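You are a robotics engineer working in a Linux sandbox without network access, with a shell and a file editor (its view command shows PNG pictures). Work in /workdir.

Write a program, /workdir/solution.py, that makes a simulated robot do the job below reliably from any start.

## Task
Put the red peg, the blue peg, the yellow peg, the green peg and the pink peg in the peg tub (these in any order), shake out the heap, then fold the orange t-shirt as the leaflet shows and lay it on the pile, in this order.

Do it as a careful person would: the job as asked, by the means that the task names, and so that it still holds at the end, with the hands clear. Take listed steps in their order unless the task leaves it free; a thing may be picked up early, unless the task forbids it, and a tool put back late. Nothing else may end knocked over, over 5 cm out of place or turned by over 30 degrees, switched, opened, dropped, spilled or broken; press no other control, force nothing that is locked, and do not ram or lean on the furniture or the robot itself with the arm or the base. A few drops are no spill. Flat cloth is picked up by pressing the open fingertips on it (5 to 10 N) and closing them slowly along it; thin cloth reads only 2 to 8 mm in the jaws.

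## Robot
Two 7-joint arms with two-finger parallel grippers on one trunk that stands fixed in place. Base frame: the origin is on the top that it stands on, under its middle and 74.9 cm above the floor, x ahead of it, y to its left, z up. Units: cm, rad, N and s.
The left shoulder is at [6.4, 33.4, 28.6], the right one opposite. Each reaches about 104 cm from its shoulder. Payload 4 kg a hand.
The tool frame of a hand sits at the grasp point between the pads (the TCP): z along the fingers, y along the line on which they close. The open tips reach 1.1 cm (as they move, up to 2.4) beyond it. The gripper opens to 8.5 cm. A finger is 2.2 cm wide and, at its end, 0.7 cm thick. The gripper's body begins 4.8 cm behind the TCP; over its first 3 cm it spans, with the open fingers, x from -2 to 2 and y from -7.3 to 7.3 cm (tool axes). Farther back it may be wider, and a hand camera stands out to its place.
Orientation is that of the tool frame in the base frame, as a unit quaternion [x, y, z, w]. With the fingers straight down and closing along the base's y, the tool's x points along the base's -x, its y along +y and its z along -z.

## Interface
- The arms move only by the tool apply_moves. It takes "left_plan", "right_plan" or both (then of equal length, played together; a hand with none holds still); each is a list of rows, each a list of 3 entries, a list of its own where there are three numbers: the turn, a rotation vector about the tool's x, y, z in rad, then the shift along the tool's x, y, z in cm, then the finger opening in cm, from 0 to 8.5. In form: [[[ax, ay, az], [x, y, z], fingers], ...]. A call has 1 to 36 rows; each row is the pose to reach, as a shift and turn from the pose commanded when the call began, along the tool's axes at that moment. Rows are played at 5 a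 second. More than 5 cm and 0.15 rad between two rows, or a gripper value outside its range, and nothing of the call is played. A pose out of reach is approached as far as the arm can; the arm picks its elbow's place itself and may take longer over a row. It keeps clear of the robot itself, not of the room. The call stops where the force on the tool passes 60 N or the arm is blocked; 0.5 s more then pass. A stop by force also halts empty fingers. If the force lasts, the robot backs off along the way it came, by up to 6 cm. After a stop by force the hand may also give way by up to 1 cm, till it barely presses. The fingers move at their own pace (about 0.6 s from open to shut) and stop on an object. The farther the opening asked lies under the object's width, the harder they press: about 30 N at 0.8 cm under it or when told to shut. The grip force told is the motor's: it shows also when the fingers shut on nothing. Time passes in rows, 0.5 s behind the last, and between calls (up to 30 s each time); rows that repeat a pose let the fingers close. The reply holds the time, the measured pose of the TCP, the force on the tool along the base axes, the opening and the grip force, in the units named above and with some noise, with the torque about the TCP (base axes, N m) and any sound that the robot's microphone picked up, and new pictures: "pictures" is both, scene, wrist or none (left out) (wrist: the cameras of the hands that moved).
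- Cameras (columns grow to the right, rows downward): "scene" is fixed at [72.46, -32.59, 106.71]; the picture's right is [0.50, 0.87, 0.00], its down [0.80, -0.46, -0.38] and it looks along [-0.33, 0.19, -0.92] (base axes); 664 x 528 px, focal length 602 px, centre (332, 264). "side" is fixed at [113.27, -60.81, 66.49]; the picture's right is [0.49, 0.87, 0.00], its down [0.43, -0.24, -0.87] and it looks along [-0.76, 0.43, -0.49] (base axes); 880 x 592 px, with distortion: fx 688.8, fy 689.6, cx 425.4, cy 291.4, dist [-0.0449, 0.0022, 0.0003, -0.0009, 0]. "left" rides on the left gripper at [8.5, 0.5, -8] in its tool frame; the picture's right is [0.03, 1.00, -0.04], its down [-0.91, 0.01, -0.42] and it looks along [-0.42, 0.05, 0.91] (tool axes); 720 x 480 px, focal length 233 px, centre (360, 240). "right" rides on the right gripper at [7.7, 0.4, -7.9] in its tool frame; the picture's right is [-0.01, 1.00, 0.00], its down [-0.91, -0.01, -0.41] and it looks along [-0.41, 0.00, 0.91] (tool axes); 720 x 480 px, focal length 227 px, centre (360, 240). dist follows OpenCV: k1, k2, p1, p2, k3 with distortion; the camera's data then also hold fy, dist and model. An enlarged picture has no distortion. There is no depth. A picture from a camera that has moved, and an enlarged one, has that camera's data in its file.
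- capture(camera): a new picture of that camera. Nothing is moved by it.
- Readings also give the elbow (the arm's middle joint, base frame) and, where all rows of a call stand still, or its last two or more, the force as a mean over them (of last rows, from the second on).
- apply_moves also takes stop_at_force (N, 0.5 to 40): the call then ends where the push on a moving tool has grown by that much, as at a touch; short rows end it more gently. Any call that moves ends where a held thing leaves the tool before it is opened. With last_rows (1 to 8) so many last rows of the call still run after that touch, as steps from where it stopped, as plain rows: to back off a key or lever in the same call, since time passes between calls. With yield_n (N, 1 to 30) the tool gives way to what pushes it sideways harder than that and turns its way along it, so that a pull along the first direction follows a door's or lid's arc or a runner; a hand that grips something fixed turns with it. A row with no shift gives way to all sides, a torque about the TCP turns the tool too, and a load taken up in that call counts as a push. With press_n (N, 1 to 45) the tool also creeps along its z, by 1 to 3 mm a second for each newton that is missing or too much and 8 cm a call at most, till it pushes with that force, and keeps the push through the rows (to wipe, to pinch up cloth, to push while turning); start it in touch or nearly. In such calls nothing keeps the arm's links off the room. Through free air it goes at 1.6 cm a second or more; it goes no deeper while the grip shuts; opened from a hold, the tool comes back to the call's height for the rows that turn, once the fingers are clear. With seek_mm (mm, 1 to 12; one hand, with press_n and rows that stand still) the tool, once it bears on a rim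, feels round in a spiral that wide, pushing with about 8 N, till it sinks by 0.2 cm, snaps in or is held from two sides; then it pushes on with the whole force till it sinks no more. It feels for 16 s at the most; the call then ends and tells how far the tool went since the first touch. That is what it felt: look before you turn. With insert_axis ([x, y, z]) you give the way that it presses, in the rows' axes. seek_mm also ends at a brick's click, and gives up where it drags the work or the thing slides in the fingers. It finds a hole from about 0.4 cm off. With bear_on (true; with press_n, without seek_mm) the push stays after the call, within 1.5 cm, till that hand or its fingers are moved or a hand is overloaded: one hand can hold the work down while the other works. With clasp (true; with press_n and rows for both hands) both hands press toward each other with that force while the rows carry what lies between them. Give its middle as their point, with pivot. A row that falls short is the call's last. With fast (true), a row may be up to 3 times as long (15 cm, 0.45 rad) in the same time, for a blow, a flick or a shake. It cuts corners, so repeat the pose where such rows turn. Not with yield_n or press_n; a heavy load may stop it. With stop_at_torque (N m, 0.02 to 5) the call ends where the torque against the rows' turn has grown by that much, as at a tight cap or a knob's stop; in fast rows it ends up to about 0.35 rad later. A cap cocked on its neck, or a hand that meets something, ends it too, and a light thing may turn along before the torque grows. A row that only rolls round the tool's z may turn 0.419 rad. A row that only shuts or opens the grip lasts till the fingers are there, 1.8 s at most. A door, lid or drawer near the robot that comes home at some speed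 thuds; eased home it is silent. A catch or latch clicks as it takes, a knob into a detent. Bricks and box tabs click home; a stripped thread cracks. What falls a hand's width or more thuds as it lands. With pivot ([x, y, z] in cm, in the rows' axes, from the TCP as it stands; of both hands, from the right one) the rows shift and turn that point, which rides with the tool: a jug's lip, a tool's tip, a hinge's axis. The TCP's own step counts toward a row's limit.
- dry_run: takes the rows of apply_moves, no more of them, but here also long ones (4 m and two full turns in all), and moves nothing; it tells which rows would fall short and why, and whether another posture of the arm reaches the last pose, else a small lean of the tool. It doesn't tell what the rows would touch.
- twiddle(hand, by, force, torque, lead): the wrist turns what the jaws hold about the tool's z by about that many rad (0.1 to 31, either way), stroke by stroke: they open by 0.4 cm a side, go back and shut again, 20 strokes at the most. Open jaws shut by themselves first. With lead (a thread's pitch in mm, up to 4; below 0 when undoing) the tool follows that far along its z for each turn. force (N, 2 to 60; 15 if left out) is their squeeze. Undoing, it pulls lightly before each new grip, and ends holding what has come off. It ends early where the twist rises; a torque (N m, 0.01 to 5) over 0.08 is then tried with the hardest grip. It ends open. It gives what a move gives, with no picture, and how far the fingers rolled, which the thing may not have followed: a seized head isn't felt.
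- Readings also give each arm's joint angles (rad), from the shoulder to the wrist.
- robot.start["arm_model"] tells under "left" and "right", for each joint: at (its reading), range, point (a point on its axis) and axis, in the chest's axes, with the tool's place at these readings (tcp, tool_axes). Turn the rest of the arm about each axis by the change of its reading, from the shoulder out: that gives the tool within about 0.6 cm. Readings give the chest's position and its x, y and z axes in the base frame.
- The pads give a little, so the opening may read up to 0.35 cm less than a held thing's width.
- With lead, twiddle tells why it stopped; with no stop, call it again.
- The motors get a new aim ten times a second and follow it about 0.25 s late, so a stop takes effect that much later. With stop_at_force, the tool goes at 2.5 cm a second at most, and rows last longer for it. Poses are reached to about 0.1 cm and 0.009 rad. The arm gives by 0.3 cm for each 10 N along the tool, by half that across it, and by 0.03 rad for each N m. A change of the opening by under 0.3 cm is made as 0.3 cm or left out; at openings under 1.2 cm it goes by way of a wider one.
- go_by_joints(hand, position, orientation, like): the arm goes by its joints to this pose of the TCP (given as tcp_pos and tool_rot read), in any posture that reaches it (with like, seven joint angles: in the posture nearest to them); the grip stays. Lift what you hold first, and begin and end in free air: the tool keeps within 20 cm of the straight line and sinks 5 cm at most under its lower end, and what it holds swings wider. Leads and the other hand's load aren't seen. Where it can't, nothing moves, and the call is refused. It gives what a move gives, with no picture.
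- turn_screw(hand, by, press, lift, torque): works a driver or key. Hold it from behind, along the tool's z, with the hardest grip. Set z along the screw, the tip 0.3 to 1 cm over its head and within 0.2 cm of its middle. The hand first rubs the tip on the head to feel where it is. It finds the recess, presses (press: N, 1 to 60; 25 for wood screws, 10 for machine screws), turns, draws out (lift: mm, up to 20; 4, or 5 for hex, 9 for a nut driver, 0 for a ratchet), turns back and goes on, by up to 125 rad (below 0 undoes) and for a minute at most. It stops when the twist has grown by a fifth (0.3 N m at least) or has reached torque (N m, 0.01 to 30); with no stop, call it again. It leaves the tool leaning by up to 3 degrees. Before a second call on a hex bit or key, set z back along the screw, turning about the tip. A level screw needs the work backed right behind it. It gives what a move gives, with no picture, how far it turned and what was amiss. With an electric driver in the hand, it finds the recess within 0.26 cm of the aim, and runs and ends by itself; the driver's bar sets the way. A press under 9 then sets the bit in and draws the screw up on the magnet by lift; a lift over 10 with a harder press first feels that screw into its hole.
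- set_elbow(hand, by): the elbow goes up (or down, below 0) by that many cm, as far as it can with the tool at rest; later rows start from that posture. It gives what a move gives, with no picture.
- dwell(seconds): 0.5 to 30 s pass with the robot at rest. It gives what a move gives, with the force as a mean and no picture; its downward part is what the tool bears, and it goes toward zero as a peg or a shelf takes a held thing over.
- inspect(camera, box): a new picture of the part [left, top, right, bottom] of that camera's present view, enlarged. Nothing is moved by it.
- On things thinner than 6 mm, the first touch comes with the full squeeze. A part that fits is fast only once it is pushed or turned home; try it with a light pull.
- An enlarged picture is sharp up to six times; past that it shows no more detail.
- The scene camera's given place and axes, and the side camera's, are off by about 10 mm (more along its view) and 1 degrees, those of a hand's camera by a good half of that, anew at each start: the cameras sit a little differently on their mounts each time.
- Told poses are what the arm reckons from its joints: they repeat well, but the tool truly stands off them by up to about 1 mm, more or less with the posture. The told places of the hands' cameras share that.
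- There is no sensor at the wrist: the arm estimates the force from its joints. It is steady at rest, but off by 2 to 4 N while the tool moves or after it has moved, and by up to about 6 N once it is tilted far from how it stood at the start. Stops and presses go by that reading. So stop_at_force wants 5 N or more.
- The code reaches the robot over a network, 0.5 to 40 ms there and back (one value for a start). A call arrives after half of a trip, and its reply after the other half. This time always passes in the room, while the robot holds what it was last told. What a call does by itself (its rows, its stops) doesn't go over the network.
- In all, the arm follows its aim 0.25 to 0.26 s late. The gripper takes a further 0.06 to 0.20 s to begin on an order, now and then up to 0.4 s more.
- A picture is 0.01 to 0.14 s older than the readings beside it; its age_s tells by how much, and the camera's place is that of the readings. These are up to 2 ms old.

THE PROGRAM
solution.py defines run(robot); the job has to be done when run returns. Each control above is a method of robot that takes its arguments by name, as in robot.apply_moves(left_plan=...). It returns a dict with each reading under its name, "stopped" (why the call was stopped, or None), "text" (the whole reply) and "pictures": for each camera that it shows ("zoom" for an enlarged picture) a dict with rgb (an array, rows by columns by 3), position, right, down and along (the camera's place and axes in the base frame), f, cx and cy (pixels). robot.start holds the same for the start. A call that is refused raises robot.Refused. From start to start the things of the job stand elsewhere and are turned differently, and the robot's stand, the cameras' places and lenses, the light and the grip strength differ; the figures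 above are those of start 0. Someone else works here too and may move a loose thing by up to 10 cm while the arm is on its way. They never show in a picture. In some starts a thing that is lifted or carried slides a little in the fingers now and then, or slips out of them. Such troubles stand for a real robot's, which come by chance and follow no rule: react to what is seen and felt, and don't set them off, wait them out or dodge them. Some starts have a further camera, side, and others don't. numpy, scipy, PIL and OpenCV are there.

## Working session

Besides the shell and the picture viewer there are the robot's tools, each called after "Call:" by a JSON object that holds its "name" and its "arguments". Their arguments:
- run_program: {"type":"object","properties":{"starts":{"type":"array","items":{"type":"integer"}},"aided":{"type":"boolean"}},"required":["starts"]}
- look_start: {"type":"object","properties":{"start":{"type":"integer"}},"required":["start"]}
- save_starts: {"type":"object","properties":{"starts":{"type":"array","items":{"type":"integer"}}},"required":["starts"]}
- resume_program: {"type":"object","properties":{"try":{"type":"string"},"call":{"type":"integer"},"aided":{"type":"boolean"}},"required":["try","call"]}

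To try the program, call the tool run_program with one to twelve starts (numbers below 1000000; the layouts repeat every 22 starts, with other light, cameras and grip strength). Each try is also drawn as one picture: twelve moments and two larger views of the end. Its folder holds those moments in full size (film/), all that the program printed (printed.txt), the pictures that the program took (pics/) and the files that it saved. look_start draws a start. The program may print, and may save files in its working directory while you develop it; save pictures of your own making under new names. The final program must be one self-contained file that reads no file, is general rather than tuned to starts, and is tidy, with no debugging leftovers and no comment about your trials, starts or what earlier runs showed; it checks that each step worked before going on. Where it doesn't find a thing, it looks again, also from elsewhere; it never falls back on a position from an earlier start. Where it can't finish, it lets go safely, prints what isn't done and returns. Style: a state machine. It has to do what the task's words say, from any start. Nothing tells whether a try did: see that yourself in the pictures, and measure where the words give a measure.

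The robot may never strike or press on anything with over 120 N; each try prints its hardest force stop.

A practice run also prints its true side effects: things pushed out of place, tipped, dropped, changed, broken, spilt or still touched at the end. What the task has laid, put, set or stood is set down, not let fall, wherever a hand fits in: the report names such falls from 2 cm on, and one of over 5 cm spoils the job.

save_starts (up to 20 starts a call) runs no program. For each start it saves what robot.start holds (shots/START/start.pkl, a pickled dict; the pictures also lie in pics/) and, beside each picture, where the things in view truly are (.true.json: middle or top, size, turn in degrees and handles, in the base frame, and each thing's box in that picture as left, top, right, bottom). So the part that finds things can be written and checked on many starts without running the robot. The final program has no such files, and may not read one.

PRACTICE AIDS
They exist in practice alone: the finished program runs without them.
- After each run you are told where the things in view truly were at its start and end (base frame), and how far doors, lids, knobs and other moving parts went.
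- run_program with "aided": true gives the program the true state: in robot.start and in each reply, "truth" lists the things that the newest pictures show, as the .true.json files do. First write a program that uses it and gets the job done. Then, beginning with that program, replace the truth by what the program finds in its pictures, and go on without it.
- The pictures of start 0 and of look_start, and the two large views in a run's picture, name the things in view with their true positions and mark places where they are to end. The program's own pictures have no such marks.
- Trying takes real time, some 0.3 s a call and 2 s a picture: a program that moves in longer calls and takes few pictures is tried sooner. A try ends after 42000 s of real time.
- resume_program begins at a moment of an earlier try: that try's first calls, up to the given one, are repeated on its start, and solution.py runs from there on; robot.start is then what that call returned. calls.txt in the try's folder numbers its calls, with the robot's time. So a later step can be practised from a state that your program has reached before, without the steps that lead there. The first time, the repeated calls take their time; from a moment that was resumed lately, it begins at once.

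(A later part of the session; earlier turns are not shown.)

Call:
{"name": "run_program", "arguments": {"starts": [123,118,84,81,125,77,112,116], "aided": true}}

```text
start 123: the program ran to its end; ended at 289 s after 147 calls; force stops 0; side effects: none; picture: runs/045_start123/film.png
truly, at the start (base frame, cm): red peg middle [19.2, -19.5, 1.4], turned 93.0 degrees; peg tub inside top [24.8, -8.1, 1.2], turned -1.0 degrees; blue peg middle [24.6, -19.3, 1.4], turned 87.0 degrees; yellow peg middle [30.0, -20.0, 1.4], turned 90.0 degrees; green peg middle [10.7, -22.5, 0.5], turned -122.0 degrees; pink peg middle [26.4, -32.7, 1.4], turned 157.0 degrees; orange t-shirt middle [53.9, -0.2, 3.1], its own corners (two of the hem, then the upper outer ends) [[55.0, -8.0, 0.0], [53.6, -0.9, 0.0], [63.3, 5.5, 0.0], [46.6, -6.3, 0.0]], the middle of its top edge [55.4, 8.4, 0.4], 21% lying open; folding leaflet middle [51.3, 25.2, 13.2], turned 2.0 degrees; peg tub middle [24.8, -8.1, 2.6], turned -1.0 degrees
truly, at the end (base frame, cm): red peg middle [19.2, -19.5, 1.4], turned 93.0 degrees; peg tub inside top [24.8, -8.1, 1.2], turned -1.0 degrees; blue peg middle [24.6, -19.3, 1.4], turned 87.0 degrees; yellow peg middle [30.0, -20.0, 1.4], turned 90.0 degrees; green peg middle [10.7, -22.5, 0.5], turned -122.0 degrees; pink peg middle [26.4, -32.7, 1.4], turned 157.0 degrees; orange t-shirt middle [53.9, -0.2, 3.1], its own corners (two of the hem, then the upper outer ends) [[55.0, -8.0, 0.0], [53.6, -0.9, 0.0], [63.3, 5.5, 0.0], [46.6, -6.3, 0.0]], the middle of its top edge [55.4, 8.4, 0.4], 21% lying open; folding leaflet middle [51.3, 25.2, 13.2], turned 2.0 degrees

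start 118: the program ran to its end; ended at 237 s after 123 calls; force stops 0; side effects: none; picture: runs/045_start118/film.png
truly, at the start (base frame, cm): red peg middle [23.0, -15.8, 1.5], turned 100.0 degrees; peg tub inside top [27.1, -3.7, 1.3], turned 6.0 degrees; blue peg middle [16.7, -19.8, 0.6], turned -81.0 degrees; yellow peg middle [33.8, -14.9, 1.5], turned 97.0 degrees; green peg middle [32.3, -28.1, 1.5], turned 32.0 degrees; pink peg middle [17.2, -29.5, 0.6], turned -76.0 degrees; orange t-shirt middle [64.5, 9.2, 3.1], its own corners (two of the hem, then the upper outer ends) [[66.7, 1.6, 0.1], [64.3, 8.5, 0.1], [73.1, 16.2, 0.1], [58.2, 2.2, 0.1]], the middle of its top edge [64.9, 17.9, 0.5], 21% lying open; peg tub middle [27.1, -3.7, 2.7], turned 6.0 degrees; folding leaflet middle [51.0, 32.4, 13.2], turned 0.0 degrees; peg board middle [28.2, -13.7, 0.4], turned 6.0 degrees
truly, at the end (base frame, cm): red peg middle [23.0, -15.8, 1.5], turned 100.0 degrees; peg tub inside top [27.1, -3.7, 1.3], turned 6.0 degrees; blue peg middle [16.7, -19.8, 0.6], turned -81.0 degrees; yellow peg middle [33.8, -14.9, 1.5], turned 97.0 degrees; green peg middle [32.3, -28.1, 1.5], turned 32.0 degrees; pink peg middle [17.2, -29.5, 0.6], turned -76.0 degrees; orange t-shirt middle [64.5, 9.2, 3.1], its own corners (two of the hem, then the upper outer ends) [[66.7, 1.6, 0.1], [64.3, 8.5, 0.1], [73.1, 16.2, 0.1], [58.2, 2.2, 0.1]], the middle of its top edge [64.9, 17.9, 0.5], 21% lying open; folding leaflet middle [51.0, 32.4, 13.2], turned 0.0 degrees

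start 84: the program ran to its end; ended at 235 s after 125 calls; force stops 0; side effects: none; picture: runs/045_start84/film.png
truly, at the start (base frame, cm): red peg middle [15.6, -35.0, -0.1], turned -84.0 degrees; peg tub inside top [24.6, -10.0, 0.6], turned 5.0 degrees; blue peg middle [25.7, -21.1, 0.8], turned 93.0 degrees; yellow peg middle [31.1, -21.2, 0.8], turned 96.0 degrees; green peg middle [12.2, -11.9, -0.1], turned -64.0 degrees; pink peg middle [29.8, -33.6, 0.8], turned -19.0 degrees; orange t-shirt middle [57.8, 0.1, 2.5], its own corners (two of the hem, then the upper outer ends) [[61.3, -7.1, -0.5], [57.8, -0.7, -0.5], [65.1, 8.4, -0.6], [52.8, -7.9, -0.6]], the middle of its top edge [56.7, 8.7, -0.2], 21% lying open; folding leaflet middle [49.3, 25.9, 12.6], turned 0.0 degrees; peg tub middle [24.6, -10.0, 2.0], turned 5.0 degrees
truly, at the end (base frame, cm): red peg middle [15.6, -35.0, -0.1], turned -84.0 degrees; peg tub inside top [24.6, -10.0, 0.6], turned 5.0 degrees; blue peg middle [25.7, -21.1, 0.8], turned 93.0 degrees; yellow peg middle [31.1, -21.2, 0.8], turned 96.0 degrees; green peg middle [12.2, -11.9, -0.1], turned -64.0 degrees; pink peg middle [29.8, -33.6, 0.8], turned -19.0 degrees; orange t-shirt middle [57.8, 0.1, 2.5], its own corners (two of the hem, then the upper outer ends) [[61.3, -7.1, -0.5], [57.8, -0.7, -0.5], [65.1, 8.4, -0.6], [52.8, -7.9, -0.6]], the middle of its top edge [56.7, 8.7, -0.2], 21% lying open; folding leaflet middle [49.3, 25.9, 12.6], turned 0.0 degrees

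start 81: the program ran to its end; ended at 247 s after 118 calls; force stops 0; side effects: none; picture: runs/045_start81/film.png
truly, at the start (base frame, cm): red peg middle [19.2, -37.5, 0.1], turned -40.0 degrees; peg tub inside top [28.3, -10.6, 0.8], turned 5.0 degrees; blue peg middle [29.3, -21.8, 1.0], turned 93.0 degrees; yellow peg middle [34.7, -21.9, 1.0], turned 96.0 degrees; green peg middle [17.1, -28.4, 0.1], turned 114.0 degrees; pink peg middle [33.6, -36.8, 0.8], turned -141.0 degrees; orange t-shirt middle [65.0, 1.7, 2.6], its own corners (two of the hem, then the upper outer ends) [[65.5, -6.2, -0.4], [64.7, 1.0, -0.4], [74.8, 6.7, -0.4], [57.4, -3.9, -0.4]], the middle of its top edge [67.2, 10.1, 0.0], 20% lying open; peg tub middle [28.3, -10.6, 2.2], turned 5.0 degrees; folding leaflet middle [52.4, 27.0, 12.7], turned 11.0 degrees; peg board middle [29.2, -20.6, -0.1], turned 5.0 degrees
truly, at the end (base frame, cm): red peg middle [19.2, -37.5, 0.1], turned -40.0 degrees; peg tub inside top [28.3, -10.6, 0.8], turned 5.0 degrees; blue peg middle [29.3, -21.8, 1.0], turned 93.0 degrees; yellow peg middle [34.7, -21.9, 1.0], turned 96.0 degrees; green peg middle [17.1, -28.4, 0.1], turned 114.0 degrees; pink peg middle [33.6, -36.8, 0.8], turned -141.0 degrees; orange t-shirt middle [65.0, 1.7, 2.6], its own corners (two of the hem, then the upper outer ends) [[65.5, -6.2, -0.4], [64.7, 1.0, -0.4], [74.8, 6.7, -0.4], [57.4, -3.9, -0.4]], the middle of its top edge [67.2, 10.1, 0.0], 20% lying open; folding leaflet middle [52.4, 27.0, 12.7], turned 11.0 degrees

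start 125: the program ran to its end; ended at 273 s after 129 calls; force stops 4, the hardest at 79 N; side effects: wa peg board was pushed out of place; wa pile was pushed out of place; wa pile board was pushed out of place; picture: runs/045_start125/film.png
truly, at the start (base frame, cm): red peg middle [19.2, -37.5, 0.1], turned -40.0 degrees; peg tub inside top [28.3, -10.6, 0.8], turned 5.0 degrees; blue peg middle [29.3, -21.8, 1.0], turned 93.0 degrees; yellow peg middle [34.7, -21.9, 1.0], turned 96.0 degrees; green peg middle [17.1, -28.4, 0.1], turned 114.0 degrees; pink peg middle [33.6, -36.8, 0.8], turned -141.0 degrees; orange t-shirt middle [65.0, 1.7, 2.6], its own corners (two of the hem, then the upper outer ends) [[65.5, -6.2, -0.4], [64.7, 1.0, -0.4], [74.8, 6.7, -0.4], [57.4, -3.9, -0.4]], the middle of its top edge [67.2, 10.1, 0.0], 20% lying open; folding leaflet middle [52.4, 27.0, 12.7], turned 11.0 degrees; peg tub middle [28.3, -10.6, 2.2], turned 5.0 degrees
truly, at the end (base frame, cm): red peg middle [19.2, -37.5, 0.1], turned -40.0 degrees; peg tub inside top [30.8, -11.6, 0.8], turned 13.0 degrees; blue peg middle [34.9, -26.0, 1.0], turned 108.0 degrees; yellow peg middle [39.1, -24.3, 1.0], turned 85.0 degrees; green peg middle [17.1, -28.4, 0.1], turned 114.0 degrees; pink peg middle [35.6, -39.9, 0.1], turned -165.0 degrees; orange t-shirt middle [65.0, 1.7, 2.6], its own corners (two of the hem, then the upper outer ends) [[65.5, -6.2, -0.4], [64.7, 1.0, -0.4], [74.8, 6.7, -0.4], [57.4, -3.9, -0.4]], the middle of its top edge [67.2, 10.1, 0.0], 20% lying open; folding leaflet middle [52.4, 27.0, 12.7], turned 11.0 degrees; folded cream t-shirt middle [50.3, -26.8, 3.5], turned -94.0 degrees; folded blue t-shirt middle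 [51.6, -30.6, 1.4], turned -87.0 degrees; peg board middle [34.2, -22.9, -0.1], turned 11.0 degrees

start 77: the program ran to its end; ended at 259 s after 131 calls; force stops 0; side effects: none; picture: runs/045_start77/film.png
truly, at the start (base frame, cm): red peg middle [13.2, -18.8, 0.5], turned 103.0 degrees; peg tub inside top [24.8, -9.1, 1.2], turned 3.0 degrees; blue peg middle [25.3, -20.3, 1.4], turned 91.0 degrees; yellow peg middle [30.7, -20.6, 1.4], turned 94.0 degrees; green peg middle [22.1, -30.4, 1.4], turned 87.0 degrees; pink peg middle [30.3, -33.7, 1.4], turned -150.0 degrees; orange t-shirt middle [61.8, 0.4, 3.0], its own corners (two of the hem, then the upper outer ends) [[62.8, -7.5, 0.0], [61.5, -0.3, 0.0], [71.3, 6.0, 0.0], [54.5, -5.7, 0.0]], the middle of its top edge [63.5, 8.9, 0.4], 21% lying open; folding leaflet middle [58.7, 27.9, 13.1], turned -3.0 degrees; peg tub middle [24.8, -9.1, 2.6], turned 3.0 degrees
truly, at the end (base frame, cm): red peg middle [13.2, -18.8, 0.5], turned 103.0 degrees; peg tub inside top [24.8, -9.1, 1.2], turned 3.0 degrees; blue peg middle [25.3, -20.3, 1.4], turned 91.0 degrees; yellow peg middle [30.7, -20.6, 1.4], turned 94.0 degrees; green peg middle [22.1, -30.4, 1.4], turned 87.0 degrees; pink peg middle [30.3, -33.7, 1.4], turned -150.0 degrees; orange t-shirt middle [61.8, 0.4, 3.0], its own corners (two of the hem, then the upper outer ends) [[62.8, -7.5, 0.0], [61.5, -0.3, 0.0], [71.3, 6.0, 0.0], [54.5, -5.7, 0.0]], the middle of its top edge [63.5, 8.9, 0.4], 21% lying open; folding leaflet middle [58.7, 27.9, 13.1], turned -3.0 degrees

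start 112: the program ran to its end; ended at 127 s after 55 calls; force stops 0; side effects: none; picture: runs/045_start112/film.png
truly, at the start (base frame, cm): red peg middle [21.2, -16.1, 1.2], turned 96.0 degrees; peg tub inside top [26.3, -4.5, 1.0], turned 2.0 degrees; blue peg middle [26.6, -15.7, 1.2], turned 90.0 degrees; yellow peg middle [12.3, -22.4, 0.3], turned -63.0 degrees; green peg middle [23.3, -25.8, 1.2], turned 86.0 degrees; pink peg middle [29.2, -30.4, 1.2], turned -139.0 degrees; orange t-shirt middle [53.8, 4.0, 2.9], its own corners (two of the hem, then the upper outer ends) [[56.1, -3.6, -0.2], [53.6, 3.3, -0.2], [62.3, 11.1, -0.2], [47.6, -3.1, -0.2]], the middle of its top edge [54.1, 12.7, 0.2], 21% lying open; peg tub middle [26.3, -4.5, 2.4], turned 2.0 degrees; folding leaflet middle [42.3, 27.5, 13.0], turned 6.0 degrees; peg board middle [26.5, -14.5, 0.2], turned 2.0 degrees
truly, at the end (base frame, cm): red peg middle [21.2, -16.1, 1.2], turned 96.0 degrees; peg tub inside top [26.3, -4.5, 1.0], turned 2.0 degrees; blue peg middle [26.6, -15.7, 1.2], turned 90.0 degrees; yellow peg middle [12.3, -22.4, 0.3], turned -63.0 degrees; green peg middle [23.3, -25.8, 1.2], turned 86.0 degrees; pink peg middle [29.2, -30.4, 1.2], turned -139.0 degrees; orange t-shirt middle [53.8, 4.0, 2.9], its own corners (two of the hem, then the upper outer ends) [[56.1, -3.6, -0.2], [53.6, 3.3, -0.2], [62.3, 11.1, -0.2], [47.6, -3.1, -0.2]], the middle of its top edge [54.1, 12.7, 0.2], 21% lying open; folding leaflet middle [42.0, 27.1, 13.0], turned 5.0 degrees

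start 116: the program ran to its end; ended at 81 s after 39 calls; force stops 0; side effects: none; picture: runs/045_start116/film.png
truly, at the start (base frame, cm): red peg middle [18.6, -22.6, 1.5], turned 96.0 degrees; peg tub inside top [23.5, -10.9, 1.3], turned 2.0 degrees; blue peg middle [29.8, -37.3, 1.4], turned 75.0 degrees; yellow peg middle [29.4, -22.5, 1.5], turned 93.0 degrees; green peg middle [14.8, -38.2, 1.2], turned -118.0 degrees; pink peg middle [11.4, -14.6, 0.6], turned 75.0 degrees; orange t-shirt middle [59.3, -3.8, 3.1], its own corners (two of the hem, then the upper outer ends) [[63.1, -10.8, 0.1], [59.3, -4.5, 0.1], [66.2, 4.9, 0.1], [54.7, -12.0, 0.1]], the middle of its top edge [57.9, 4.8, 0.5], 21% lying open; peg tub middle [23.5, -10.9, 2.7], turned 2.0 degrees; folding leaflet middle [65.6, 23.1, 13.2], turned 6.0 degrees
truly, at the end (base frame, cm): red peg middle [18.6, -22.6, 1.5], turned 96.0 degrees; peg tub inside top [23.5, -10.9, 1.3], turned 2.0 degrees; blue peg middle [29.8, -37.3, 1.4], turned 75.0 degrees; yellow peg middle [29.4, -22.5, 1.5], turned 93.0 degrees; green peg middle [14.8, -38.2, 1.2], turned -118.0 degrees; pink peg middle [11.4, -14.6, 0.6], turned 75.0 degrees; orange t-shirt middle [59.3, -3.8, 3.1], its own corners (two of the hem, then the upper outer ends) [[63.1, -10.8, 0.1], [59.3, -4.5, 0.1], [66.2, 4.9, 0.1], [54.7, -12.0, 0.1]], the middle of its top edge [57.9, 4.8, 0.5], 21% lying open; folding leaflet middle [65.6, 23.1, 13.2], turned 6.0 degrees
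```

```bash
cd /workdir && ls runs | tail -12 && for d in runs/045_start*; do echo $d; grep -h 'GOAL\|TROUBLE\|SEAT\|Error\|leant\|!!' $d/log.txt | cut -c1-200; done
```

```text
044_start77
044_start81
044_start84
044_start96
045_start112
045_start116
045_start118
045_start123
045_start125
045_start77
045_start81
045_start84
runs/045_start112
   c15 [50s] t=36.7 apply_m23 R[57.7,-16.5,-0.3] h75 l[0,-0] o0.0 F[2,1,-0] sw1 !! stopped in row 15 (right hand): TOUCH
GOAL 16.2 [97.2, 4.9] 8
   c24 [85s] t=57.9 apply_m2 L[70.8,-16.1,3] h-12 l[-1,-40] o0.0 F[-2,-1,-1] sw7 R[92.4,-26.6,-0] h-41 l[36,32] o0.0 F[2,-0,-0] sw1 !! the left upper arm leant on something, up to 66 N / hardest press
TROUBLE a move was stopped: stopped in row 2 (left hand): the arm was blocked (upper arm on something outside); the commanded pose is now the measured one
   c25 [88s] t=60.0 apply_m1 L[70.9,-16.1,4.4] h-12 l[-0,-40] o2.79 F[0,0,-1] sw7 R[92.4,-26.6,1.2] h-41 l[36,32] o2.79 F[2,0,-2] sw1 !! the left upper arm leant on something, up to 30 N / hardest pre
   c26 [90s] t=61.0 apply_m2 L[70.8,-16.1,6.3] h-12 l[-1,-40] o2.79 F[-0,-0,1] sw6 R[92.8,-32.6,3.1] h-41 l[36,32] o2.79 F[-1,-1,1] sw0 !! the left upper arm leant on something, up to 15 N / hardest p
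   c27 [95s] t=65.8 apply_m15 L[41.9,44,36] h-15 l[0,0] o3.09 F[0,-1,-0] sw2 R[42.1,-44,36.1] h-30 l[-0,-0] o3.09 F[1,-1,-1] sw2 !! hardest press of base, trunk or arm so far: 66 N
   c28 [99s] t=69.7 apply_m12 L[67.9,-2.8,22.6] h-15 l[28,-0] o3.99 F[-2,-2,-0] sw3 !! hardest press of base, trunk or arm so far: 66 N
SEAT [0.4, -0.3] -4
   c30 [102s] t=72.0 apply_m4 L[68.1,-2.8,22.7] h-15 l[28,0] o3.99 F[-1,-0,-1] sw3 !! hardest press of base, trunk or arm so far: 66 N
GOAL 17.1 [79.3, -0.9] -22
   c32 [113s] t=78.9 apply_m11 L[68.5,-14.8,9.9] h-11 l[17,-20] o0.0 F[-0,-1,1] sw8 R[94.4,-27.3,10] h-26 l[42,6] o0.0 F[1,-1,-3] sw5 !! hardest press of base, trunk or arm so far: 66 N
   c34 [118s] t=82.6 apply_m6 L[68.8,-14.9,-0.2] h-11 l[0,-33] o0.0 F[-2,-0,1] sw6 R[94.3,-27.4,-0.2] h-41 l[36,32] o0.0 F[0,-1,-2] sw1 !! hardest press of base, trunk or arm so far: 66 N
   c35 [121s] t=84.3 apply_m2 L[70.8,-16.1,0.6] h-11 l[-1,-41] o0.0 F[0,-1,1] sw6 R[92.4,-26.4,-0.2] h-41 l[36,32] o0.0 F[1,-2,1] sw1 !! the left upper arm leant on something, up to 55 N / hardest pre
   c36 [123s] t=85.2 apply_m5 L[71.2,-16.4,1.5] h-12 l[-1,-41] o0.0 F[-1,-0,2] sw5 R[92.2,-26.4,-0.3] h-41 l[36,32] o0.0 F[1,-0,0] sw1 !! the left upper arm leant on something, up to 67 N / hardest pr
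TROUBLE a move was stopped: stopped in row 2 (left hand): the arm was blocked (upper arm on something outside); the commanded pose is now the measured one
   c37 [125s] t=86.5 apply_m1 L[71.3,-16.6,3.3] h-12 l[-1,-41] o2.79 F[-1,-1,-0] sw5 R[92.2,-26.3,1] h-41 l[36,32] o2.79 F[1,-1,1] sw1 !! the left upper arm leant on something, up to 55 N / hardest pr
   c38 [127s] t=88.2 apply_m2 L[71.2,-16.5,5] h-12 l[-1,-41] o2.79 F[-0,-0,-1] sw5 R[92.7,-32.3,3.2] h-41 l[36,32] o2.79 F[0,-1,-0] sw1 !! the left upper arm leant on something, up to 37 N / hardest p
   c39 [132s] t=93.0 apply_m15 L[41.9,44.1,35.6] h-15 l[0,-0] o3.09 F[-1,1,1] sw1 R[42,-44.1,36] h-30 l[-0,0] o3.09 F[1,-0,-1] sw3 !! the left upper arm leant on something, up to 13 N / hardest press 
   c40 [136s] t=96.8 apply_m12 L[68.1,-2.6,22.4] h-15 l[28,0] o3.99 F[-1,-4,-1] sw2 !! hardest press of base, trunk or arm so far: 66 N
SEAT [0.4, -0.3] -4
   c42 [139s] t=99.2 apply_m4 L[67.7,-2.8,22.7] h-15 l[28,0] o3.99 F[0,-2,-0] sw2 !! hardest press of base, trunk or arm so far: 66 N
GOAL 16.2 [79.1, -0.8] -7
   c44 [151s] t=106.0 apply_m11 L[68.5,-14.8,10] h-11 l[17,-20] o0.0 F[-2,-0,-1] sw7 R[94.3,-27.4,9.8] h-27 l[42,6] o0.0 F[1,-1,-2] sw6 !! hardest press of base, trunk or arm so far: 66 N
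   c46 [156s] t=109.6 apply_m5 L[68.5,-15,-0.2] h-11 l[0,-32] o0.0 F[-0,1,1] sw7 R[94.2,-27.5,-0.2] h-40 l[36,32] o0.0 F[-0,-0,-1] sw1 !! hardest press of base, trunk or arm so far: 66 N
   c47 [159s] t=111.7 apply_m2 L[70.8,-15.8,2.9] h-12 l[-1,-40] o0.0 F[-0,-2,-1] sw6 R[92.3,-26.4,-0] h-41 l[36,32] o0.0 F[2,1,-0] sw0 !! the left upper arm leant on something, up to 62 N / hardest pr
TROUBLE a move was stopped: stopped in row 2 (left hand): the arm was blocked (upper arm on something outside); the commanded pose is now the measured one
   c48 [161s] t=112.9 apply_m1 L[70.8,-15.8,4.2] h-12 l[-1,-40] o2.79 F[0,-0,-2] sw6 R[92.4,-26.3,1.3] h-41 l[36,32] o2.79 F[0,0,-1] sw1 !! the left upper arm leant on something, up to 31 N / hardest 
   c49 [163s] t=114.7 apply_m2 L[70.8,-15.7,6.1] h-12 l[-1,-40] o2.79 F[-0,-1,1] sw6 R[92.8,-32.4,3.2] h-41 l[36,32] o2.79 F[-0,0,-1] sw1 !! the left upper arm leant on something, up to 15 N / hardest
   c50 [168s] t=118.6 apply_m15 L[41.9,44,35.9] h-15 l[0,0] o3.09 F[0,-1,1] sw2 R[42,-44,36] h-30 l[0,-0] o3.09 F[-0,-1,-1] sw3 !! hardest press of base, trunk or arm so far: 66 N
   c51 [171s] t=121.8 apply_m12 L[67.9,-2.7,22.7] h-15 l[28,-0] o3.99 F[-2,-0,-1] sw3 !! hardest press of base, trunk or arm so far: 66 N
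SEAT [0.4, -0.3] -4
   c53 [173s] t=123.1 apply_m1 L[67.9,-2.7,23.1] h-15 l[28,-0] o2.79 F[-2,-0,-1] sw3 R[42.1,-44,36.4] h-30 l[0,-0] o2.79 F[1,-0,-0] sw3 !! hardest press of base, trunk or arm so far: 66 N
   c54 [174s] t=124.1 apply_m2 L[70.9,2.5,26.1] h-15 l[28,-0] o2.79 F[-1,-1,-1] sw3 R[40.4,-49.7,39.4] h-30 l[0,-0] o2.79 F[1,2,-1] sw3 !! hardest press of base, trunk or arm so far: 66 N
   c55 [177s] t=127.0 apply_m11 L[42.1,44,36.3] h-15 l[0,0] o3.09 F[1,-2,-0] sw2 R[42,-44,35.9] h-30 l[-0,-0] o3.09 F[3,-1,1] sw3 !! hardest press of base, trunk or arm so far: 66 N
runs/045_start116
   c15 [48s] t=36.2 apply_m23 L[42.7,-14.4,-0] h-75 l[-0,0] o0.0 F[-0,-1,2] sw6 !! stopped in row 13 (left hand): TOUCH
GOAL 69.4 [87.8, -4.1] 11
TROUBLE the arms can't get there
SEAT [0.0, 0.0] 0
GOAL 82.2 [87.7, -4.1] -18
TROUBLE the arms can't get there
SEAT [0.0, 0.0] 0
GOAL 80.1 [87.7, -4.0] -3
TROUBLE the arms can't get there
SEAT [0.0, 0.0] 0
runs/045_start118
   c15 [49s] t=36.1 apply_m23 R[44.4,9.5,-0.1] h75 l[-0,0] o0.0 F[-0,1,2] sw6 !! stopped in row 13 (right hand): TOUCH
GOAL 9.5 [82.7, -4.7] 63
SEAT [0.2, -0.2] -4
SEAT [0.2, -0.2] -4
GOAL 12.4 [67.5, -16.4] 36
SEAT [0.2, -0.2] -4
SEAT [0.1, -0.2] -4
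GOAL 11.4 [85.2, -1.5] 52
SEAT [-0.0, -0.2] -4
SEAT [-0.1, -0.4] -3
runs/045_start123
   c15 [48s] t=35.9 apply_m23 R[67.4,-13.6,-0.1] h75 l[-0,-0] o0.0 F[0,0,2] sw3 !! stopped in row 13 (right hand): TOUCH
GOAL 12.0 [74.5, -13.5] 38
TROUBLE a move fell short
SEAT [0.1, -0.5] -4
TROUBLE a move fell short
SEAT [0.1, -0.5] -4
GOAL 12.6 [59.1, -22.3] 11
TROUBLE a move fell short
SEAT [0.1, -0.5] -4
TROUBLE a move fell short
SEAT [0.1, -0.5] -4
GOAL 13.3 [65.5, -22.3] 26
TROUBLE a move fell short
SEAT [0.1, -0.5] 0
TROUBLE a move fell short
SEAT [0.1, -0.5] 0
runs/045_start125
   c15 [49s] t=36.3 apply_m23 L[45.5,4.4,-0.6] h-75 l[-0,-0] o0.0 F[-0,-2,2] sw5 !! stopped in row 15 (left hand): TOUCH
GOAL 11.8 [74.5, -21.2] 39
TROUBLE a move fell short
SEAT [0.0, 0.0] 0
SEAT [0.0, 0.0] 0
GOAL 12.1 [56.5, -24.4] 11
SEAT [0.0, 0.0] 0
   c74 [327s] t=153.7 apply_m5 L[70.9,-15.3,0.3] h-154 l[16,-19] o0.0 F[0,-2,-1] sw8 R[37.9,-21.6,0.4] h11 l[0,0] o0.0 F[-2,-0,3] sw1 !! stopped in row 5 (right hand): the force on the tool passed its
TROUBLE a move was stopped: stopped in row 5 (right hand): the force on the tool passed its limit at 60 N (the readings are from after the stop); the commanded pose is now the measured one
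SEAT [0.2, -0.2] -4
   c84 [362s] t=173.1 apply_m6 L[68.4,-16.3,-0.4] h9 l[12,-22] o0.0 F[1,-2,-0] sw3 R[42.1,-20.7,0.4] h9 l[0,-0] o0.0 F[-2,-1,5] sw1 !! stopped in row 2 (right hand): the force on the tool passed its l
TROUBLE a move was stopped: stopped in row 2 (right hand): the force on the tool passed its limit at 67 N (the readings are from after the stop); the commanded pose is now the measured one
SEAT [0.2, -0.2] -4
TROUBLE a move fell short
   c93 [393s] t=192.3 apply_m2 L[75.1,-11.5,2.7] h8 l[10,-31] o2.81 F[0,-2,1] sw1 R[40.8,-26,2.7] h8 l[0,0] o2.76 F[-0,-2,1] sw1 !! stopped in row 2 (right hand): the held thing left the tool
GOAL 12.8 [67.9, -25.2] -62
TROUBLE a move fell short
SEAT [-6.2, -0.5] -2
TROUBLE a move fell short
   c109 [456s] t=230.8 apply_m2 L[70.2,-12.2,2.9] h-171 l[8,-15] o2.81 F[-1,-2,-2] sw5 R[35.5,-27.4,2.8] h8 l[-6,-1] o2.81 F[-1,-0,1] sw3 !! stopped in row 2 (right hand): the held thing left the tool
SEAT [-6.2, -0.5] -2
   c116 [481s] t=247.2 apply_m5 L[65.3,-17.9,1.9] h-177 l[9,-16] o0.0 F[0,-1,1] sw5 R[31.3,-20.2,1] h4 l[-6,-1] o0.0 F[-1,-1,3] sw4 !! stopped in row 5 (right hand): the force on the tool passed its l
TROUBLE a move was stopped: stopped in row 5 (right hand): the force on the tool passed its limit at 60 N (the readings are from after the stop); the commanded pose is now the measured one
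SEAT [-6.2, -0.5] -2
   c125 [516s] t=265.3 apply_m5 L[61.8,-19,0.3] h-177 l[8,-16] o0.0 F[-1,-0,3] sw7 R[31.5,-20.2,0.4] h3 l[-7,-0] o0.0 F[-2,-2,6] sw6 !! stopped in row 2 (right hand): the force on the tool passed its 
TROUBLE a move was stopped: stopped in row 2 (right hand): the force on the tool passed its limit at 79 N (the readings are from after the stop); the commanded pose is now the measured one
runs/045_start77
   c15 [49s] t=36.0 apply_m23 R[42.5,2.6,-0.2] h75 l[-0,0] o0.0 F[-1,-2,1] sw5 !! stopped in row 14 (right hand): TOUCH
GOAL 9.6 [88.1, -3.0] 54
TROUBLE a move fell short
SEAT [0.0, 0.0] 0
SEAT [0.0, 0.0] 0
GOAL 11.7 [69.9, -21.1] 26
TROUBLE a move fell short
SEAT [0.0, 0.0] 0
SEAT [0.0, 0.0] 0
GOAL 11.5 [78.9, -14.9] 42
SEAT [0.0, 0.0] 0
SEAT [0.0, 0.0] 0
runs/045_start81
   c15 [48s] t=35.9 apply_m23 L[45.4,4.5,-0.5] h-75 l[-0,0] o0.0 F[-0,1,2] sw5 !! stopped in row 15 (left hand): TOUCH
GOAL 11.8 [74.4, -21.3] 38
TROUBLE a move fell short
SEAT [0.3, -1.0] 0
SEAT [0.3, -1.0] 0
GOAL 12.5 [56.2, -24.1] 11
   c67 [291s] t=143.9 apply_m7 L[73.4,-12.4,-0.1] h8 l[14,-31] o0.0 F[-1,-0,1] sw6 R[47.7,-21.9,-0.6] h22 l[-1,-1] o0.0 F[-1,2,1] sw2 !! stopped in row 7 (left hand): the arm was blocked
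TROUBLE a move was stopped: stopped in row 7 (left hand): the arm was blocked; the commanded pose is now the measured one
SEAT [-1.0, -0.7] 0
SEAT [-0.1, -0.4] -4
GOAL 13.1 [59.2, -24.8] 27
TROUBLE the hands did not hold the board
SEAT [1.8, -0.0] -8
SEAT [1.8, -0.0] -8
runs/045_start84
   c15 [49s] t=36.0 apply_m23 R[62.4,-20.7,-0.7] h75 l[-0,-0] o0.0 F[-2,1,2] sw3 !! stopped in row 15 (right hand): TOUCH
GOAL 10.1 [85.7, 1.2] 56
SEAT [0.0, 0.0] 0
SEAT [0.0, 0.0] 0
GOAL 11.8 [70.8, -19.6] 28
TROUBLE a move fell short
SEAT [0.2, -0.7] -4
SEAT [0.2, -0.7] -4
GOAL 10.9 [76.3, -16.2] 45
SEAT [0.2, -0.7] -4
SEAT [0.2, -0.7] -4
```

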